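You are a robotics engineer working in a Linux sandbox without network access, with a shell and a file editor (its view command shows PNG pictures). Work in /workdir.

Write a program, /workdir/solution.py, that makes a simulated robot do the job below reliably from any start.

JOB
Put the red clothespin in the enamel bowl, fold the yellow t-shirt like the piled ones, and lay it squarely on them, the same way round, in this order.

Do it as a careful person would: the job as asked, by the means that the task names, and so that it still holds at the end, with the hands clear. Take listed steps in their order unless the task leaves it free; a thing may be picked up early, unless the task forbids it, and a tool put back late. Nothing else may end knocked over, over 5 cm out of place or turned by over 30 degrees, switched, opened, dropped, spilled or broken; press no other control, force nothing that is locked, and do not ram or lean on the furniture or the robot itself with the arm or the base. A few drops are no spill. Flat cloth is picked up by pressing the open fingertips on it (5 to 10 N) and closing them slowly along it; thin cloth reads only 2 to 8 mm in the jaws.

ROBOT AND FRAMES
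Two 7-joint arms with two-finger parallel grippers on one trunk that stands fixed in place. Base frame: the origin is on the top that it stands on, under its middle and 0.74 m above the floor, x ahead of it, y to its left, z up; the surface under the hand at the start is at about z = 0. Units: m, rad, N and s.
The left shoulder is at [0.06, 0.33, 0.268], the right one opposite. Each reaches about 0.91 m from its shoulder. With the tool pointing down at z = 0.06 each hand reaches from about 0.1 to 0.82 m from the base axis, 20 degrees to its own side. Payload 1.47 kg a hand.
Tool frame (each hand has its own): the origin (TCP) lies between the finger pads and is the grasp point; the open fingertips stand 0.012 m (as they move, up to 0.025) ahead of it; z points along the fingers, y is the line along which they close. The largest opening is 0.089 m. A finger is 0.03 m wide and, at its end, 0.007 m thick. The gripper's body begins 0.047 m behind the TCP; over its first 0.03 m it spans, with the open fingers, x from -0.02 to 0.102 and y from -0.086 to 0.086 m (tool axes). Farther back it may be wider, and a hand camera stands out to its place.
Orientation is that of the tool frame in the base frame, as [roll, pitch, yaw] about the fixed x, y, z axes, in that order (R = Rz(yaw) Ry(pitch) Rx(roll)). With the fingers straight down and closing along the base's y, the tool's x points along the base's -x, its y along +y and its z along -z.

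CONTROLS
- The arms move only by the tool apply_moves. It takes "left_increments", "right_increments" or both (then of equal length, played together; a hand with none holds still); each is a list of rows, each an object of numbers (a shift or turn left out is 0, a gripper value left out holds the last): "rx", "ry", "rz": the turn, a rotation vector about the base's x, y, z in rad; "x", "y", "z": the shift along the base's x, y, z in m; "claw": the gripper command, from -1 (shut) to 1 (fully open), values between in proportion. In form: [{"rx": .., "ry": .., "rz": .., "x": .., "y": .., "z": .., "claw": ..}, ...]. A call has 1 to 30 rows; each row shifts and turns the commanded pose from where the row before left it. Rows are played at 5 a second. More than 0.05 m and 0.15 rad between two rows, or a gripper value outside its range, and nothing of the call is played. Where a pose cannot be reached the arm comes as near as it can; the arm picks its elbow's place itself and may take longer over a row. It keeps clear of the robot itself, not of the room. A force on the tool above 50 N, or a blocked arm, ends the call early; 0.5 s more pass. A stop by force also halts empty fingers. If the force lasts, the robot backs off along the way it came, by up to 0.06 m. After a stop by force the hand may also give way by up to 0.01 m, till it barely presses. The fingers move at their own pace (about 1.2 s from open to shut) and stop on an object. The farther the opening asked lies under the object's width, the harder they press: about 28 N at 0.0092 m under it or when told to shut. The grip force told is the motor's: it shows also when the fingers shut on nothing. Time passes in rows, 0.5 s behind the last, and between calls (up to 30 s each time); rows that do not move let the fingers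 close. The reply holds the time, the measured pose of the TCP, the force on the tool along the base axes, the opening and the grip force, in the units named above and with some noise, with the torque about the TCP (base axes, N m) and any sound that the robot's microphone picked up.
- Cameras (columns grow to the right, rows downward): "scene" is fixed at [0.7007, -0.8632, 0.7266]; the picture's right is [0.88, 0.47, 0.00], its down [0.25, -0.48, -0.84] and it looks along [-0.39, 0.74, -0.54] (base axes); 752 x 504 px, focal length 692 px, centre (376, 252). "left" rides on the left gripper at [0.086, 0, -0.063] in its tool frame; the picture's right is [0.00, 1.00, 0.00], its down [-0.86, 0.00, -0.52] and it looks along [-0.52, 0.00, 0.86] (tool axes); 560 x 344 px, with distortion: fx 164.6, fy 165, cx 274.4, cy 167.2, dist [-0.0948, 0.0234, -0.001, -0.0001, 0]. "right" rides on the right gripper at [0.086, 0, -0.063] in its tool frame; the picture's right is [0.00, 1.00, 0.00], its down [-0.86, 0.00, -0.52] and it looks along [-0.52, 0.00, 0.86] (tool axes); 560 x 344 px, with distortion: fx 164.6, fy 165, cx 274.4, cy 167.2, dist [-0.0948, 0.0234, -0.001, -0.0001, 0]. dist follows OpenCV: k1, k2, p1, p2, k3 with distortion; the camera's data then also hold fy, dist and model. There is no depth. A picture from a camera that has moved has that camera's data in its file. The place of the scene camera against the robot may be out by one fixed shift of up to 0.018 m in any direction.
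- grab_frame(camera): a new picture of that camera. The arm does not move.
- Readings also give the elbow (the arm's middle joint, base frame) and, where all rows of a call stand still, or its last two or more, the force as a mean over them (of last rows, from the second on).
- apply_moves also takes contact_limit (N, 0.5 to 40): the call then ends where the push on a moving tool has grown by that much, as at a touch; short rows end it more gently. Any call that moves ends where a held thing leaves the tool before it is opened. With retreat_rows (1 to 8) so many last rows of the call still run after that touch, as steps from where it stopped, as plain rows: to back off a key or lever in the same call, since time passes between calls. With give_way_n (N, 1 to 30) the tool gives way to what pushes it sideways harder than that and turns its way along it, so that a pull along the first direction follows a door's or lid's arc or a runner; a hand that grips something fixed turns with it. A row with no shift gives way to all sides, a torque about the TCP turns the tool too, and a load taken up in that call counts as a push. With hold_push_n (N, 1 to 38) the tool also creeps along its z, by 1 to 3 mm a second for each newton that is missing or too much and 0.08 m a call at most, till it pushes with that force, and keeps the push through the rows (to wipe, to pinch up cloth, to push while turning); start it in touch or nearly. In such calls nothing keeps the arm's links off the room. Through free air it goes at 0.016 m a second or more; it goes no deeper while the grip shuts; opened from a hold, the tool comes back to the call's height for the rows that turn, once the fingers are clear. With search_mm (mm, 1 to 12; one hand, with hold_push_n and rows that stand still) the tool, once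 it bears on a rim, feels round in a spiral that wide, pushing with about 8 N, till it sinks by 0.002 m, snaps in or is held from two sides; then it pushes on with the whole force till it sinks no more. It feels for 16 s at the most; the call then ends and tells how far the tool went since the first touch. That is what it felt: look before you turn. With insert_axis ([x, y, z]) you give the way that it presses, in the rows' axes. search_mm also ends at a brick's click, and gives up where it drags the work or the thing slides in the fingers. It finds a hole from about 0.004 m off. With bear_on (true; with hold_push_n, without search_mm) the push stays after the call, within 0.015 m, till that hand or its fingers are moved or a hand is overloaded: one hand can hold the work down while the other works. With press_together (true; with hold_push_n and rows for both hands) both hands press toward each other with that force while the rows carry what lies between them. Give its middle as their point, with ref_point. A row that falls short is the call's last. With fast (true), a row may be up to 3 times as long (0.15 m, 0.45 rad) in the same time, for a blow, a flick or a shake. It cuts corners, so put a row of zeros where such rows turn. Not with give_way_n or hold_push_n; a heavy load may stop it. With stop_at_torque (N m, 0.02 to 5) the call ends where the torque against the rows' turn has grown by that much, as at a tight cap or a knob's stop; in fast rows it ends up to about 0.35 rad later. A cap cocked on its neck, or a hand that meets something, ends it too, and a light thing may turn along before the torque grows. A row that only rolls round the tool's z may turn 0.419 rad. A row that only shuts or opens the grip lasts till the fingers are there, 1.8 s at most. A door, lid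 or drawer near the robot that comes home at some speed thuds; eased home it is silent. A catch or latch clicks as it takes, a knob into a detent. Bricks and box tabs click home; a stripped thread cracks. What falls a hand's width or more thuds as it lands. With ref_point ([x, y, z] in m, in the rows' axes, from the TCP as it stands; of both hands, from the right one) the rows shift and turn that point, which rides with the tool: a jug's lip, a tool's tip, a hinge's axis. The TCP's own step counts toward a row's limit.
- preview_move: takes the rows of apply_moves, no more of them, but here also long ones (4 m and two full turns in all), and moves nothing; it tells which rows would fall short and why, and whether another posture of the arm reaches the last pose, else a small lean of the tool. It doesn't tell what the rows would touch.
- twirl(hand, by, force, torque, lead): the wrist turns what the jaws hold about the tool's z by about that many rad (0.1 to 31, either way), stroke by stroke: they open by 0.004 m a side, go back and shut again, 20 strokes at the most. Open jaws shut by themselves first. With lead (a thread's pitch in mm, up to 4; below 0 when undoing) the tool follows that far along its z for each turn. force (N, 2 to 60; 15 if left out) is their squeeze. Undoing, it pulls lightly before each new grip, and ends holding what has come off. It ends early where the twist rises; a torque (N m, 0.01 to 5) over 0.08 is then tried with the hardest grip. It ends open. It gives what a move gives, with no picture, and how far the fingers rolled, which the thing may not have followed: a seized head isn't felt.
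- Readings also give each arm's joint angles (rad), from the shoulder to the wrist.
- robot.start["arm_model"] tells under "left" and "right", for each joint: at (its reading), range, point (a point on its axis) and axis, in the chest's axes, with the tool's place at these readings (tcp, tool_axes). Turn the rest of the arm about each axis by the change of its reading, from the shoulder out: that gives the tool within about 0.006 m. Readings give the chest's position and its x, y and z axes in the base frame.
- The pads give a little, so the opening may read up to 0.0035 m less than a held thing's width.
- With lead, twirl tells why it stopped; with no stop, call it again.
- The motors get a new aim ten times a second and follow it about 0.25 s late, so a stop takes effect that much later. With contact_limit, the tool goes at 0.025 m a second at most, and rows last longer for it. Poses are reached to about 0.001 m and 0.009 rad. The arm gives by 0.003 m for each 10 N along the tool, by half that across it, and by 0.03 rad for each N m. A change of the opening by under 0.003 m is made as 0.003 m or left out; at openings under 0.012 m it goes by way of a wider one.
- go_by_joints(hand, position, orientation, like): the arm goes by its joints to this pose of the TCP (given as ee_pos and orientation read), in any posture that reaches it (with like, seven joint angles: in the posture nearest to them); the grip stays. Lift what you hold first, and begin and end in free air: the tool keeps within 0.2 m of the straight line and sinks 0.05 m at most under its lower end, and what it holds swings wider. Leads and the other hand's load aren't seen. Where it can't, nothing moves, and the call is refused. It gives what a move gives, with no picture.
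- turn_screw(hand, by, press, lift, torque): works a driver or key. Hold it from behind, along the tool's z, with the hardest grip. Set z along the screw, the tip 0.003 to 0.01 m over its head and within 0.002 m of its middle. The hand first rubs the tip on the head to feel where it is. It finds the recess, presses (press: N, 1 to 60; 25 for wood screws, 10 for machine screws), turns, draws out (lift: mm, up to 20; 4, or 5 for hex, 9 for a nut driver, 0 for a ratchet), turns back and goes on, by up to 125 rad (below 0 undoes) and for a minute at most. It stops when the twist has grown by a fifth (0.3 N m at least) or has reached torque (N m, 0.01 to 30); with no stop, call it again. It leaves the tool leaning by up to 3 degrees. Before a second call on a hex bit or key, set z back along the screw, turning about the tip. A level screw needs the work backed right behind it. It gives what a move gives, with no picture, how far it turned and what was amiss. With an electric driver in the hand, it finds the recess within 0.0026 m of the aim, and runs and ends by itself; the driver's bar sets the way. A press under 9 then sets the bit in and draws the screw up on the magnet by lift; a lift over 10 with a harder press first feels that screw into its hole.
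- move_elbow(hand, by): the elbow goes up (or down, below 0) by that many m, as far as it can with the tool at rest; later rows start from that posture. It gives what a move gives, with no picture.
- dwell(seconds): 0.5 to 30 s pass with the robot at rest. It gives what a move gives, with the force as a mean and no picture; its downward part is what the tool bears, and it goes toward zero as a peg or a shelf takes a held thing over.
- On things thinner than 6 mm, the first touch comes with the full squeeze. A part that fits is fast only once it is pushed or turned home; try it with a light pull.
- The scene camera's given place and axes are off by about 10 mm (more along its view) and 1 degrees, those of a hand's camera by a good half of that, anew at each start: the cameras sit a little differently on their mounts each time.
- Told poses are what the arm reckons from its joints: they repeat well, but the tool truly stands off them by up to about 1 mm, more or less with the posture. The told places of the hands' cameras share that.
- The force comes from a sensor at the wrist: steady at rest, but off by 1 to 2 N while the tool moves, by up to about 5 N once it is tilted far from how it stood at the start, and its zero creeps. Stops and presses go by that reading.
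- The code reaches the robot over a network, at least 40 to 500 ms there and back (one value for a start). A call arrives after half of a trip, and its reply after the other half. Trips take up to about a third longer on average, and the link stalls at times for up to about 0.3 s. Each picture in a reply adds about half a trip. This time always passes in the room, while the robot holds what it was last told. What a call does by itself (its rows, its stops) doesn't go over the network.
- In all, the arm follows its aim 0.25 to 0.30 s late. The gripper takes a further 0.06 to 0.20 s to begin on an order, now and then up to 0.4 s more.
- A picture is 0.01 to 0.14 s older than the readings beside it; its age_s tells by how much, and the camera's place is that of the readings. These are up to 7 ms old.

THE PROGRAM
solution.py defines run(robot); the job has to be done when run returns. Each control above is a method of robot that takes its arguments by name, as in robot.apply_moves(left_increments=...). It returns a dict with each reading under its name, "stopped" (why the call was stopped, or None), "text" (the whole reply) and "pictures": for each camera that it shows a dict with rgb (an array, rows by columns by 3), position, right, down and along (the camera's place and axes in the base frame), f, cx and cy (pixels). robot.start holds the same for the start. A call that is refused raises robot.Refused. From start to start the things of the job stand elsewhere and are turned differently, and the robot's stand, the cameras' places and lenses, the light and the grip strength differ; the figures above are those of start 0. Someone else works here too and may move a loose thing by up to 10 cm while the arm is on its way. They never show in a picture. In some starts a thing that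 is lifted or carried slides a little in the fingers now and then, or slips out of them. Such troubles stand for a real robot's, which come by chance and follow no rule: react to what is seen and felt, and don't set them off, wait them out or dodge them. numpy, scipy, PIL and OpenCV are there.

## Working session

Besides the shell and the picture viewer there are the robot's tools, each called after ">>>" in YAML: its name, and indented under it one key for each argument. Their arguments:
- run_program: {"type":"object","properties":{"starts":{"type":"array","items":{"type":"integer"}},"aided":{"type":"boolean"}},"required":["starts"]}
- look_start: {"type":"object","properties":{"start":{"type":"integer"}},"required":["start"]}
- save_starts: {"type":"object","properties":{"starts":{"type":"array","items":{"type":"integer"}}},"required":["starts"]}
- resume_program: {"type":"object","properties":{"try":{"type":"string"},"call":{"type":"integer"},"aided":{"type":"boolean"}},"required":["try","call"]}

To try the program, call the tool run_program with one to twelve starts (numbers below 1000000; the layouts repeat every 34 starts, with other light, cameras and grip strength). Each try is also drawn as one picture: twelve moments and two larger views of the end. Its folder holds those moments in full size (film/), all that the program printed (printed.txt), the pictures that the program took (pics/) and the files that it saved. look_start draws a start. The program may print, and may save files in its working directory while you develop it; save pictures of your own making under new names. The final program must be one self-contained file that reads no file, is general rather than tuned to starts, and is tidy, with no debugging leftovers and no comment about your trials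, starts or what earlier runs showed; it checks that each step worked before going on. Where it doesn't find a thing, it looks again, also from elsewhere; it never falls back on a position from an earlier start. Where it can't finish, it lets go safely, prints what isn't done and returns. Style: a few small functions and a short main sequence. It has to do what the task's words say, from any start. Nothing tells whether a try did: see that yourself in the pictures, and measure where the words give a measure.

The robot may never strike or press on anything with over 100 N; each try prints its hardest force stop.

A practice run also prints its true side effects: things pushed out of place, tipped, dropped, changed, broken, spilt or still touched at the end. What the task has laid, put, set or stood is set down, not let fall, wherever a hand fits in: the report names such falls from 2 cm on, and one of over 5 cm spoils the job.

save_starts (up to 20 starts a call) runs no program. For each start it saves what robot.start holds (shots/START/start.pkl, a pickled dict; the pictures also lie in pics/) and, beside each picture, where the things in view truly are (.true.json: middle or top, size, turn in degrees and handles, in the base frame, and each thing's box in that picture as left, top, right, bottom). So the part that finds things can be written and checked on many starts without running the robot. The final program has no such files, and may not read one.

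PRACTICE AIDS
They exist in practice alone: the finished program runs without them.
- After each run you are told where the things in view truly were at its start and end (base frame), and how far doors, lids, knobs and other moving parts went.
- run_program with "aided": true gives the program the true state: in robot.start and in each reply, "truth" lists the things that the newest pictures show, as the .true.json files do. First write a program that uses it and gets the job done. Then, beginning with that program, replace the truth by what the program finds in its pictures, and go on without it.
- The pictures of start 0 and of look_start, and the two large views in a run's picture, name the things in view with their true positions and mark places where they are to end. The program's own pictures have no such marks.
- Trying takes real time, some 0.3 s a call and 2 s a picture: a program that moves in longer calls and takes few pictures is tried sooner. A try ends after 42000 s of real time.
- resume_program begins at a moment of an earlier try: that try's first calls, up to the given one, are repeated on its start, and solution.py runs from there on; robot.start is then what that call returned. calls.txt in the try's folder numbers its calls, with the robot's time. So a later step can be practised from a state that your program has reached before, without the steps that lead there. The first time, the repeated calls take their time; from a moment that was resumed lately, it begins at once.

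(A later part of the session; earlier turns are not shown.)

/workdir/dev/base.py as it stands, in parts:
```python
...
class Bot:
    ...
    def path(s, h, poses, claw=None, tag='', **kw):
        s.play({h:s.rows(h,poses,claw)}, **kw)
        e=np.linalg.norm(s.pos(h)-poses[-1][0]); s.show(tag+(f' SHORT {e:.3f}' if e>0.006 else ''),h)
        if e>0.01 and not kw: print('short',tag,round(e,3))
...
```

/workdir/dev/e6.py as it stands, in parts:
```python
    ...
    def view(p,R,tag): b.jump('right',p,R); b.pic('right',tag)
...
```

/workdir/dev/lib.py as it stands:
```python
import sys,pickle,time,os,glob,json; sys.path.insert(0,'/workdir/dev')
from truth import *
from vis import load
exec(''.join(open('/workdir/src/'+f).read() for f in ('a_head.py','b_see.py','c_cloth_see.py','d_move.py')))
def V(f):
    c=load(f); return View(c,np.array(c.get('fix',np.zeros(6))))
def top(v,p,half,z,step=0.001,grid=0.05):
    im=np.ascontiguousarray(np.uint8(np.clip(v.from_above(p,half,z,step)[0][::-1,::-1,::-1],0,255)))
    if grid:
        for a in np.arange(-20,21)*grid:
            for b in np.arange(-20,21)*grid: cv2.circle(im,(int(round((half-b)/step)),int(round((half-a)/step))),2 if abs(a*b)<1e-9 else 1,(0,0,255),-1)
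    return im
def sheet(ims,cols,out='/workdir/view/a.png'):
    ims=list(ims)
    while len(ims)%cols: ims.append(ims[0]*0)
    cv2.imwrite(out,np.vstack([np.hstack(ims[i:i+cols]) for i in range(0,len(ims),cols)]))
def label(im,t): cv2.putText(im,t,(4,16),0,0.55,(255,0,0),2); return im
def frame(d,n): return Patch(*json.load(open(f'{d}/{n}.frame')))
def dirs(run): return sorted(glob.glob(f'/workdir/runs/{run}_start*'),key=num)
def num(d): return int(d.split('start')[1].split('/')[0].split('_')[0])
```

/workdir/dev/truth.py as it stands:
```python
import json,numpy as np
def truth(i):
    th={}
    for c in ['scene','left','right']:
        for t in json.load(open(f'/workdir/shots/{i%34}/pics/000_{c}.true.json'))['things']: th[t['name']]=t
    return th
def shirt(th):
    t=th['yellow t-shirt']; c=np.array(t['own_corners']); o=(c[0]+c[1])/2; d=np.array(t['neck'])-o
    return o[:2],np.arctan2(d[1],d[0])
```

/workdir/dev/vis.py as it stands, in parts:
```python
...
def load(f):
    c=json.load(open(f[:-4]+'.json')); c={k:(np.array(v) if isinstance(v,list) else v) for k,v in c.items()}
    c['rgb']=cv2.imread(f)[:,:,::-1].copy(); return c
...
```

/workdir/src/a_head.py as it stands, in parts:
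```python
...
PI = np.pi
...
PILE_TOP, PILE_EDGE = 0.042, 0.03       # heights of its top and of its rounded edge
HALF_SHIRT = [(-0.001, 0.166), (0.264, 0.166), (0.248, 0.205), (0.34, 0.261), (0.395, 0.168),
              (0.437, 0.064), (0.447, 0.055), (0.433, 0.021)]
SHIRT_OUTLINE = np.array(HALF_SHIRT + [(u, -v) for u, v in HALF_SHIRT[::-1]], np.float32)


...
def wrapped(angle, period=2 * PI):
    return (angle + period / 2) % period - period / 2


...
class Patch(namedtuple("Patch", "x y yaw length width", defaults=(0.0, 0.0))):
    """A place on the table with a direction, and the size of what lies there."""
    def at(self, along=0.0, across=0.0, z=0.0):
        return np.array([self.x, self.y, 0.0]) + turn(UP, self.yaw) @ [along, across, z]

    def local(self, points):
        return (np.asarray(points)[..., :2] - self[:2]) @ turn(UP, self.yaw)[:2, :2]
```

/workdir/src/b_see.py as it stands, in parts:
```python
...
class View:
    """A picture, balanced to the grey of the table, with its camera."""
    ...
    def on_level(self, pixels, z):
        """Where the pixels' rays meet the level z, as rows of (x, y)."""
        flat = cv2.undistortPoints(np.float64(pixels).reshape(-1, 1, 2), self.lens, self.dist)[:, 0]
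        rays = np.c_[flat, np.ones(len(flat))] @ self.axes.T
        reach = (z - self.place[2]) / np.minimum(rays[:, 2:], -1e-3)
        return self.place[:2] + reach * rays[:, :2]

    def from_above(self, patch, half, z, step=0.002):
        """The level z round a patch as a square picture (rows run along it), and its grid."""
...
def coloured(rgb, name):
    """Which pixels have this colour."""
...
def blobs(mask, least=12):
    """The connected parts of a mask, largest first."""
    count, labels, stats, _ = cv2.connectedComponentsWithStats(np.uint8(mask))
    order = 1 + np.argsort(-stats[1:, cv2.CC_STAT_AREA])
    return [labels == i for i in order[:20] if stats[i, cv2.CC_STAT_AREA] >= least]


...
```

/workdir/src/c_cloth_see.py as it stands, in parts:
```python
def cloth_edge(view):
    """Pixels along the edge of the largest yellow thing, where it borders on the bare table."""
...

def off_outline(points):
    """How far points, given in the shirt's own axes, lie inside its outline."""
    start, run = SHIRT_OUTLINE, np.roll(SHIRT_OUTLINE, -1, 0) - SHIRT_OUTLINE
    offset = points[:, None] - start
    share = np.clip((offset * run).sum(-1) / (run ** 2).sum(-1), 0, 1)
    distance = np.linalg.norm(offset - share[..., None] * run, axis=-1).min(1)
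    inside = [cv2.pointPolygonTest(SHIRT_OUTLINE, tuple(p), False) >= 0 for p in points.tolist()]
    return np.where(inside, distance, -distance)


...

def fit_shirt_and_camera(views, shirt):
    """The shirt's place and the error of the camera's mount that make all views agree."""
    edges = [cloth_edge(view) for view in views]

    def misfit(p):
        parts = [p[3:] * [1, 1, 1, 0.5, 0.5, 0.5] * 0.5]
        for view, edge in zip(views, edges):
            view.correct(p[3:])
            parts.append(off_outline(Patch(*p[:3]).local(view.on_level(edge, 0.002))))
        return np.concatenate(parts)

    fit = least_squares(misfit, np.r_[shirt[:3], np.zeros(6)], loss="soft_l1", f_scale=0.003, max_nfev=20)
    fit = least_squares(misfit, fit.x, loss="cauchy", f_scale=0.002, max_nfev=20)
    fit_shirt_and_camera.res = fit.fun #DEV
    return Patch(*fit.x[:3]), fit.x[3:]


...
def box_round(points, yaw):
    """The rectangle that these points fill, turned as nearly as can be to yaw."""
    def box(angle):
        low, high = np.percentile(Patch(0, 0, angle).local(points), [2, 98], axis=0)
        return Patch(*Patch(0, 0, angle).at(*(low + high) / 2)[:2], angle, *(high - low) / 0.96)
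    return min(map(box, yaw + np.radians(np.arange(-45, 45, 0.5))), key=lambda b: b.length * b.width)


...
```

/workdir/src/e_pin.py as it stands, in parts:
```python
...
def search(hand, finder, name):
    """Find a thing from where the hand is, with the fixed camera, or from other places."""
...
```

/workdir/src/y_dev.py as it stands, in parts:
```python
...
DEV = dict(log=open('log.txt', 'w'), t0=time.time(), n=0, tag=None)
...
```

View /workdir/view/a.png

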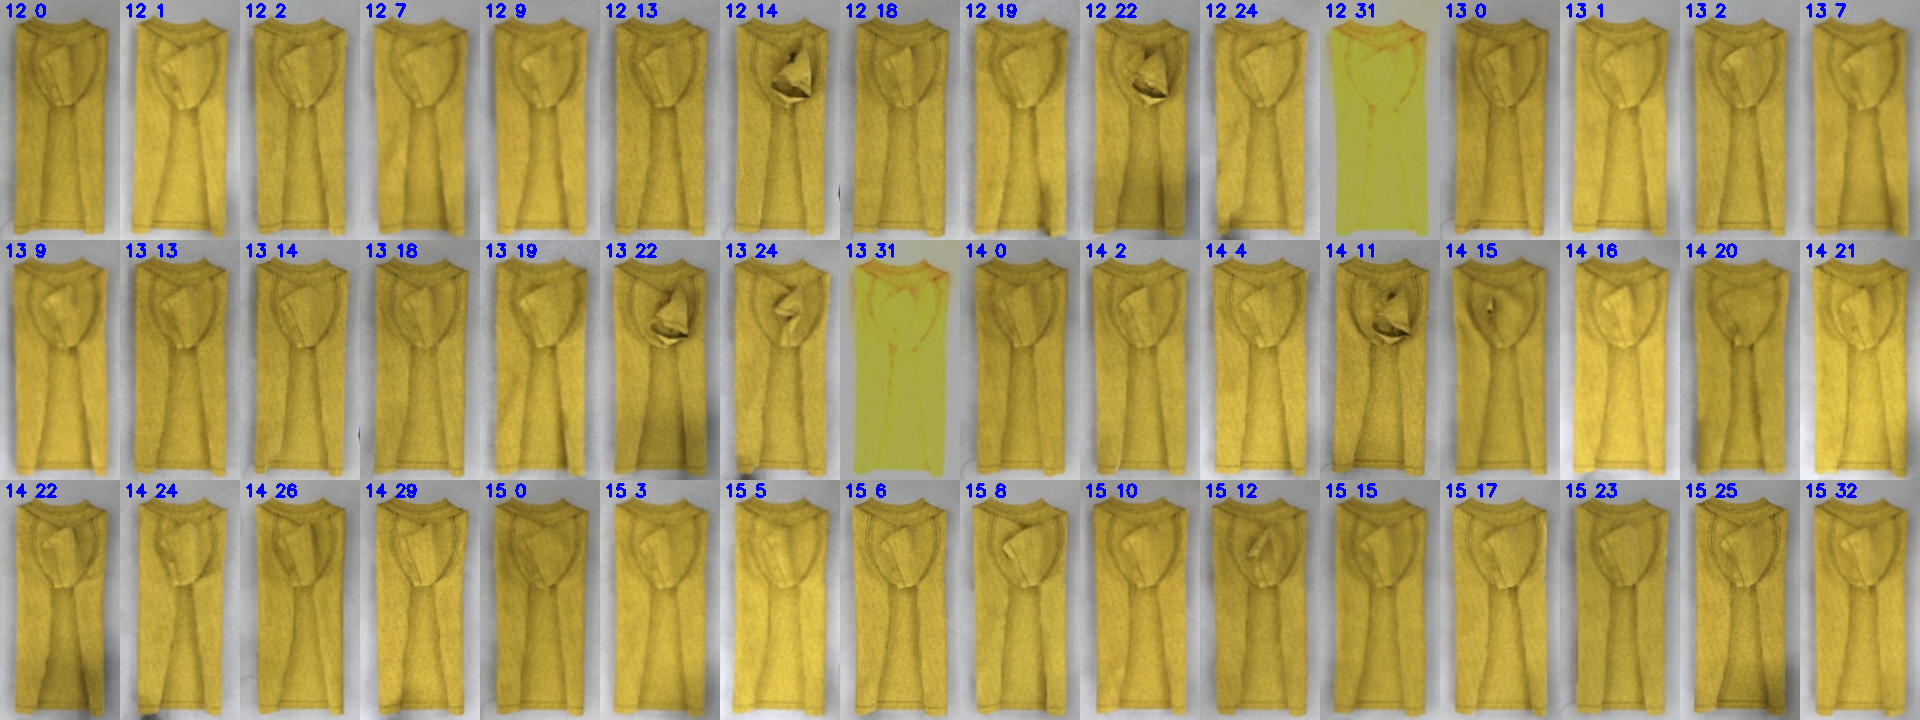

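```bash
cd /workdir
cp -r src src_016
python3 - <<'E'
s=open('/workdir/src/a_head.py').read()
s=s.replace('''SHIRT_OUTLINE = np.array(HALF_SHIRT + [(u, -v) for u, v in HALF_SHIRT[::-1]], np.float32)
''','''SPREAD, ONE_SIDE_IN, STRIP, PACKET = range(4)           # the stages of folding, and their outlines
OUTLINES = [np.float32(np.clip(HALF_SHIRT + [(u, -v) for u, v in HALF_SHIRT[::-1]], (fold, -right), (1, left)))
            for fold, left, right in [(-1, 1, 1), (-1, 0.093, 1), (-1, 0.093, 0.093), (0.222, 0.093, 0.093)]]
''')
open('/workdir/src/a_head.py','w').write(s)
s=open('/workdir/src/c_cloth_see.py').read()
a=s.index('def off_outline'); b=s.index('def fit_shirt_and_camera')
s=s[:a]+'''def off_outline(points, stage):
    """How far points, given in the shirt's own axes, lie inside its outline at this stage."""
    return np.array([cv2.pointPolygonTest(OUTLINES[stage], tuple(p), True) for p in points.tolist()])


def find_shirt(view, stages, yaws):
    """The shirt (its place is where the middle of the spread hem would be) and its stage, or None."""
    points = view.on_level(cloth_edge(view)[::3], 0.003)
    if len(points) < 50:
        return None

    def fitted(stage, yaw):
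        def misfit(p):
            return off_outline(Patch(*p).local(points), stage)

        middle = (OUTLINES[stage].min(0) + OUTLINES[stage].max(0)) / 2
        corners = np.percentile(Patch(0, 0, yaw).local(points), [0, 100], axis=0)
        guess = np.r_[Patch(0, 0, yaw).at(*corners.mean(0) - middle)[:2], yaw]
        fit = least_squares(misfit, guess, jac=lambda p: approx_fprime(p, misfit, 1e-4), loss="soft_l1", f_scale=0.005, max_nfev=40)
        return np.mean(np.abs(fit.fun) < 0.012) - fit.cost, Patch(*fit.x[:2], wrapped(fit.x[2])), stage

    share, shirt, stage = max(fitted(stage, yaw) for stage in stages for yaw in yaws)
    find_shirt.share = share #DEV
    return (shirt, stage) if share > 0.6 else None


def lies_still(view, shirt, stage):
    """Whether the cloth's edge near the camera is where it was found."""
    points = view.on_level(cloth_edge(view), 0.004)
    points = points[np.linalg.norm(points - view.place[:2], axis=1) < 0.25]
    lies_still.share = np.mean(np.abs(off_outline(shirt.local(points), stage)) < 0.015) #DEV
    return len(points) > 20 and np.mean(np.abs(off_outline(shirt.local(points), stage)) < 0.015) > 0.6


'''+s[b:]
open('/workdir/src/c_cloth_see.py','w').write(s)
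E
python3 - <<'E'
import cv2,numpy as np,time
from scipy.optimize import approx_fprime
import scipy; print(scipy.__version__)
o=np.float32([[0,0],[1,0],[1,1],[0,1]]); print(cv2.pointPolygonTest(o,(0.30000001,0.4),True),cv2.pointPolygonTest(o,(0.3001,0.4),True))
E
```

```text
1.16.1
0.30000001192092896 0.3000999987125397
```

```bash
cd /workdir; ls -d src*; python3 - <<'E'
s=open('/workdir/src/c_cloth_see.py').read()
a=s.index('def off_outline'); b=s.index('def find_shirt')
s=s[:a]+'''def off_outline(points, stage):
    """How far points, given in the shirt's own axes, lie inside its outline at this stage."""
    outline = OUTLINES[stage]
    offset, run = points[:, None] - outline, np.roll(outline, -1, 0) - outline
    share = np.clip((offset * run).sum(-1) / ((run ** 2).sum(-1) + 1e-12), 0, 1)
    distance = np.linalg.norm(offset - share[..., None] * run, axis=-1).min(1)
    inside = [cv2.pointPolygonTest(outline, tuple(p), False) >= 0 for p in points.tolist()]
    return np.where(inside, distance, -distance)


'''+s[b:]
s=s.replace("jac=lambda p: approx_fprime(p, misfit, 1e-4), ","")
s=s.replace("parts.append(off_outline(Patch(*p[:3]).local(view.on_level(edge, 0.002))))","parts.append(off_outline(Patch(*p[:3]).local(view.on_level(edge, 0.002)), SPREAD))")
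open('/workdir/src/c_cloth_see.py','w').write(s)
E
sed -n 14,75p src/c_cloth_see.py; grep -n "OUTLINES\|SPREAD" src/a_head.py
cat > dev/t_stage.py <<'E'
exec(open('/workdir/dev/lib.py').read())
R={}
t0=time.time()
for r in sys.argv[1:]:
  for d in dirs(r):
    if not os.path.exists(d+'/shirt.frame'): continue
    S=frame(d,'shirt')
    for tag,want in (('strip',2),('slid',2),('pack',3)):
        if not os.path.exists(f'{d}/{tag}.frame'): continue
        F=frame(d,tag); f=find_shirt(V(f'{d}/{tag}.png'),range(4),[S.yaw])
        if not f or f[1]!=want: print(d[14:],tag,f,round(find_shirt.share,2)); continue
        e=F.local(f[0][:2]) if want==2 else F.local(f[0].at(0.222))+[F.length/2,0]
        R.setdefault(want,[]).append([*e*1000,np.degrees(wrapped(f[0].yaw-F.yaw)),find_shirt.share*100])
for k,v in R.items(): print(k,len(v)); print(np.round(np.percentile(v,[0,10,50,90,100],axis=0),1).T)
print(time.time()-t0)
for k in range(0,34,3):
    d=sorted(glob.glob(f'/workdir/runs/01[2-6]_start{k}'))
    if not d: continue
    d=d[-1]; tags=[l.split()[1] for l in open(d+'/log.txt') if l.startswith('pic p') and 'right' in l][0]
    c=load(f'{d}/{tags}.png'); t=time.time(); f=find_shirt(View(c),[SPREAD],np.arange(16)*PI/8); S=frame(d,'shirt')
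    print(k,f and np.round(np.r_[1000*S.local(f[0][:2]),np.degrees(wrapped(f[0].yaw-S.yaw))]),round(find_shirt.share,2),round(time.time()-t,1),end=' | ')
E
python3 dev/t_stage.py 012 013 014 015 016
```

```text
src
src_016

def off_outline(points, stage):
    """How far points, given in the shirt's own axes, lie inside its outline at this stage."""
    outline = OUTLINES[stage]
    offset, run = points[:, None] - outline, np.roll(outline, -1, 0) - outline
    share = np.clip((offset * run).sum(-1) / ((run ** 2).sum(-1) + 1e-12), 0, 1)
    distance = np.linalg.norm(offset - share[..., None] * run, axis=-1).min(1)
    inside = [cv2.pointPolygonTest(outline, tuple(p), False) >= 0 for p in points.tolist()]
    return np.where(inside, distance, -distance)


def find_shirt(view, stages, yaws):
    """The shirt (its place is where the middle of the spread hem would be) and its stage, or None."""
    points = view.on_level(cloth_edge(view)[::3], 0.003)
    if len(points) < 50:
        return None

    def fitted(stage, yaw):
        def misfit(p):
            return off_outline(Patch(*p).local(points), stage)

        middle = (OUTLINES[stage].min(0) + OUTLINES[stage].max(0)) / 2
        corners = np.percentile(Patch(0, 0, yaw).local(points), [0, 100], axis=0)
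        guess = np.r_[Patch(0, 0, yaw).at(*corners.mean(0) - middle)[:2], yaw]
        fit = least_squares(misfit, guess, loss="soft_l1", f_scale=0.005, max_nfev=40)
        return np.mean(np.abs(fit.fun) < 0.012) - fit.cost, Patch(*fit.x[:2], wrapped(fit.x[2])), stage

    share, shirt, stage = max(fitted(stage, yaw) for stage in stages for yaw in yaws)
    find_shirt.share = share #DEV
    return (shirt, stage) if share > 0.6 else None


def lies_still(view, shirt, stage):
    """Whether the cloth's edge near the camera is where it was found."""
    points = view.on_level(cloth_edge(view), 0.004)
    points = points[np.linalg.norm(points - view.place[:2], axis=1) < 0.25]
    lies_still.share = np.mean(np.abs(off_outline(shirt.local(points), stage)) < 0.015) #DEV
    return len(points) > 20 and np.mean(np.abs(off_outline(shirt.local(points), stage)) < 0.015) > 0.6


def fit_shirt_and_camera(views, shirt):
    """The shirt's place and the error of the camera's mount that make all views agree."""
    edges = [cloth_edge(view) for view in views]

    def misfit(p):
        parts = [p[3:] * [1, 1, 1, 0.5, 0.5, 0.5] * 0.5]
        for view, edge in zip(views, edges):
            view.correct(p[3:])
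            parts.append(off_outline(Patch(*p[:3]).local(view.on_level(edge, 0.002)), SPREAD))
        return np.concatenate(parts)

    fit = least_squares(misfit, np.r_[shirt[:3], np.zeros(6)], loss="soft_l1", f_scale=0.003, max_nfev=20)
    fit = least_squares(misfit, fit.x, loss="cauchy", f_scale=0.002, max_nfev=20)
    fit_shirt_and_camera.res = fit.fun #DEV
    return Patch(*fit.x[:3]), fit.x[3:]


def cloth_points(view, near, z):
    """The places that the yellow shirt, with its print, covers round a patch."""
    rgb, points = view.from_above(near, 0.4, z)
    parts = blobs(coloured(rgb, "yellow"), 1000)
    if not parts:
31:SPREAD, ONE_SIDE_IN, STRIP, PACKET = range(4)           # the stages of folding, and their outlines
32:OUTLINES = [np.float32(np.clip(HALF_SHIRT + [(u, -v) for u, v in HALF_SHIRT[::-1]], (fold, -right), (1, left)))
2 83
[[-13.5  -6.9  -5.7  -4.6  -3.2]
 [ -6.   -3.   -0.1   2.4   4.2]
 [ -0.9  -0.5   0.    0.8   1.7]
 [ 86.7  96.1  97.1  98.   99. ]]
3 60
[[-7.1 -5.5 -2.6  1.4  3.2]
 [-5.6 -3.2 -0.1  2.6  6.6]
 [-4.2 -1.1  0.5  2.4  3.3]
 [62.8 89.  91.6 95.1 97.1]]
32.142770290374756
0 [ 6. -1.  0.] 1.0 0.4 | 3 [-7. -2.  0.] 1.0 0.4 | 6 [-8.  7. -0.] 0.92 0.4 | 9 [-3.  3. -0.] 1.0 0.3 | 12 [-5.  1.  0.] 1.0 0.4 | 15 [ 7. -2. -0.] 1.0 0.4 | 18 [ 8. -2.  0.] 1.0 0.4 | 21 [-6. -3.  0.] 1.0 0.4 | 24 [8. 5. 0.] 1.0 0.4 | 
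```

```bash
cd /workdir; python3 - <<'E'
exec(open('/workdir/dev/lib.py').read())
out=[]
for r in ('014','015','016'):
  for d in dirs(r):
    P=frame(d,'pile'); v=V(d+'/hang.png')
    rgb,pts=v.from_above(P,0.3,PILE_EDGE); b=blobs(coloured(rgb,'blue'),300)
    if not b: print(d,'none'); continue
    p=pts[b[0]]; l=P.local(p); outside=np.mean((np.abs(l)>np.array([P.length,P.width])/2+0.02).any(1))
    B=box_round(p,P.yaw); e=P.local(B.at(P.length/2-B.length/2))
    out.append([len(p)*4e-6/P.length/P.width,outside,*e*1000,np.degrees(B.yaw-P.yaw),B.length*1000,B.width*1000])
np.set_printoptions(suppress=True,linewidth=200)
print(np.round(np.percentile(out,[0,10,50,90,100],axis=0),2).T)
seen={}
for d in sorted(glob.glob('/workdir/runs/01[2-6]_start*')):
    if os.path.exists(d+'/pile.frame'): seen[num(d)]=(frame(d,'pile'),d)
for k,(p,d) in sorted(seen.items()):
    h=truth(k).get('wicker hamper')
    if not h: continue
    H=Patch(*h['centre'][:2],np.radians(h['yaw'])); s=np.array(h['size'][:2])/2
    g=[np.linalg.norm(np.maximum(np.abs(H.local(p.at(0.105,v)))-s,0)) for v in(-0.09,0,0.09)]
    print(k,np.round(g,2),end=' ')
print(h)
E
```

```text
[[  0.05   0.34   0.74   0.88   0.98]
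 [  0.     0.     0.     0.     0.08]
 [-20.63  -3.22  -0.18  67.23 129.23]
 [ -8.33  -0.58   1.    30.29  40.97]
 [ -3.5   -0.75   2.    22.75  36.5 ]
 [ 12.43  89.7  162.64 194.87 206.79]
 [ 77.42 177.08 179.7  187.51 200.24]]
None
```

```bash
cd /workdir; python3 - <<'E'
import glob,re,numpy as np
rows={0:[],1:[],2:[],3:[]}
for d in sorted(glob.glob('runs/01[2-6]_start*')):
    L=open(d+'/log.txt').read().split('\n'); idx=[i for i,l in enumerate(L) if "hold_push_n': 7" in l]
    for n,i in enumerate(idx[:4]):
        g=lambda l:(float(re.search(r'gap=([\d.]+)',l).group(1))*1000,float(re.search(r' g=([\d.]+)',l).group(1)))
        rows[n].append((*g(L[i]),*g(L[i+1])))
for n,v in rows.items():
    v=sorted(v); print(n,len(v),' '.join('%.1f/%.0f>%.1f/%.0f'%x for x in v[:12]),'...',' '.join('%.1f/%.0f>%.1f/%.0f'%x for x in v[-4:]),'| min after',sorted(x[2] for x in v)[:9])
E
grep -h "STOP" runs/01[2-6]_start*/log.txt | sed 's/.*play \([0-9]*\) \({[^}]*}\).*STOP:\(.\{0,70\}\).*/\2 \3/' | sed 's/[0-9.]\+/#/g' | sort | uniq -c | sort -rn | head
```

```text
     58 {'contact_limit': #} stopped in row # (left hand): the force on the tool changed by as muc
      2 {} stopped in row # (left hand): the arm was blocked; the commanded pose 
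      1 {} stopped in row # (right hand): the arm was blocked (hand on something 
      1 {} stopped in row # (right hand): the arm was blocked (hand on something
      1 [# #] L fly tip=[# # #] z=[-# -#  -#] f=[-#, -#, -#] gap=# g=# q=[ #  -#  -#   #  #  # -# ] STOP:stopped (left hand): the force on the tool passed its limit at # N (the readings are from after the stop); the commandeTraceback (most recent call last):
  File "<stdin>", line 7, in <module>
  File "<stdin>", line 6, in <lambda>
AttributeError: 'NoneType' object has no attribute 'group'
```

```bash
cd /workdir; python3 - <<'E'
import glob,re,numpy as np
rows={0:[],1:[],2:[],3:[]}
for d in sorted(glob.glob('runs/01[2-6]_start*')):
    L=[l for l in open(d+'/log.txt').read().split('\n') if 'gap=' in l]; idx=[i for i,l in enumerate(L[:-1]) if "hold_push_n': 7" in l]
    for n,i in enumerate(idx[:4]):
        g=lambda l:(float(re.search(r'gap=(-?[\d.]+)',l).group(1))*1000,float(re.search(r' g=(-?[\d.]+)',l).group(1)))
        rows[n].append((*g(L[i]),*g(L[i+1])))
for n,v in rows.items():
    v=sorted(v); print(n,len(v),' '.join('%.1f/%.0f>%.1f/%.0f'%x for x in v[:12]),'...',' '.join('%.1f/%.0f>%.1f/%.0f'%x for x in v[-4:]),'| min after',sorted(round(x[2],1) for x in v)[:12])
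E
grep "STOP" runs/01[2-6]_start*/log.txt | grep -v contact_limit | cut -c1-330
```

```text
0 60 2.7/28>2.4/28 2.8/20>2.8/20 2.8/21>2.8/21 3.1/20>2.9/19 3.1/22>2.9/20 3.1/22>3.1/22 3.1/22>3.1/22 3.1/23>2.9/22 3.1/24>3.1/24 3.1/26>2.7/25 3.1/27>2.7/27 3.1/27>2.8/27 ... 4.0/8>3.5/8 4.5/3>2.7/22 4.8/3>2.8/27 6.0/3>2.8/21 | min after [2.4, 2.7, 2.7, 2.7, 2.7, 2.7, 2.7, 2.7, 2.7, 2.7, 2.7, 2.7]
1 60 2.0/21>2.0/21 2.0/22>2.0/22 2.0/25>2.0/25 2.0/27>2.0/27 2.1/26>2.1/27 2.1/28>2.1/28 2.2/4>1.1/3 2.3/17>2.3/17 2.3/28>2.3/28 2.7/22>2.5/21 2.7/22>2.4/22 2.7/28>2.7/28 ... 3.6/8>3.2/8 3.6/8>3.2/9 4.0/7>3.6/6 4.4/5>4.1/3 | min after [1.1, 2.0, 2.0, 2.0, 2.0, 2.1, 2.1, 2.3, 2.3, 2.3, 2.3, 2.3]
2 60 2.3/5>2.0/5 2.3/28>2.3/28 2.7/10>2.7/9 3.2/4>3.2/3 3.2/9>3.2/8 3.2/9>2.9/9 3.3/8>2.9/7 3.3/12>2.9/11 3.5/8>3.5/8 3.6/3>3.6/3 3.6/3>3.2/3 3.6/4>2.3/25 ... 6.8/8>5.3/4 7.2/15>6.8/14 7.2/17>6.7/16 7.5/12>6.8/12 | min after [2.0, 2.3, 2.3, 2.7, 2.9, 2.9, 2.9, 3.1, 3.2, 3.2, 3.2, 3.2]
3 60 5.2/13>4.4/27 7.1/21>6.9/20 7.7/21>7.1/20 8.0/28>7.6/27 8.3/28>8.3/28 8.4/26>8.4/26 8.8/28>8.3/27 9.3/20>8.4/28 9.6/22>9.2/21 9.7/27>9.7/26 9.9/26>9.5/25 10.0/24>9.6/24 ... 21.2/4>8.4/28 22.8/4>11.2/24 27.2/4>9.5/27 31.3/4>12.1/24 | min after [4.4, 6.9, 7.1, 7.6, 8.3, 8.3, 8.4, 8.4, 8.4, 8.8, 9.1, 9.2]
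runs/012_start2/log.txt:[15.2 62] L fly tip=[0.393 0.248 0.141] z=[-0.38 -0.3  -0.88] f=[-0.1, -0.2, -0.3] gap=0.0149 g=27.5 q=[ 0.  -0.  -0.   2.3  0.3  1.3 -3. ] STOP:stopped (left hand): the force on the tool passed its limit at 50 N (the readings are from after the stop); the commande
runs/012_start2/log.txt:[16.4 69] L play 2 {} tip=[0.393 0.25  0.135] z=[-0.36 -0.31 -0.88] f=[-0.1, -0.2, -0.2] gap=0.0149 g=27.7 q=[ 0.  -0.  -0.   2.3  0.3  1.3 -3. ] STOP:stopped in row 2 (left hand): the arm was blocked; the commanded pose is now the measured one
runs/012_start2/log.txt:[27.3 120] L play 5 {} tip=[0.366 0.266 0.083] z=[-0.37 -0.34 -0.87] f=[-0.3, 0.0, -0.5] gap=0.0269 g=0.0 q=[ 0.   0.  -0.1  2.4  0.4  1.2 -3. ] STOP:stopped in row 5 (left hand): the arm was blocked; the commanded pose is now the measured one
runs/013_start1/log.txt:[112.5 1703] R play 14 {} tip=[ 0.562 -0.19   0.05 ] z=[-0.58  0.05 -0.81] f=[0.6, -0.1, -0.1] gap=0.0044 g=4.2 q=[ 0.4  1.  -0.4  1.1  0.4  1.8 -1.4] STOP:stopped in row 14 (right hand): the arm was blocked (hand on something outside); the commanded pose is now the measured 
runs/013_start1/log.txt:[116.2 1825] R play 6 {} tip=[ 0.559 -0.191  0.073] z=[-0.59  0.05 -0.8 ] f=[0.1, -0.4, -0.4] gap=0.0403 g=0.1 q=[ 0.4  1.  -0.4  1.1  0.4  1.8 -1.4] STOP:stopped in row 6 (right hand): the arm was blocked (hand on something outside); the commanded pose is now the measured o
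```

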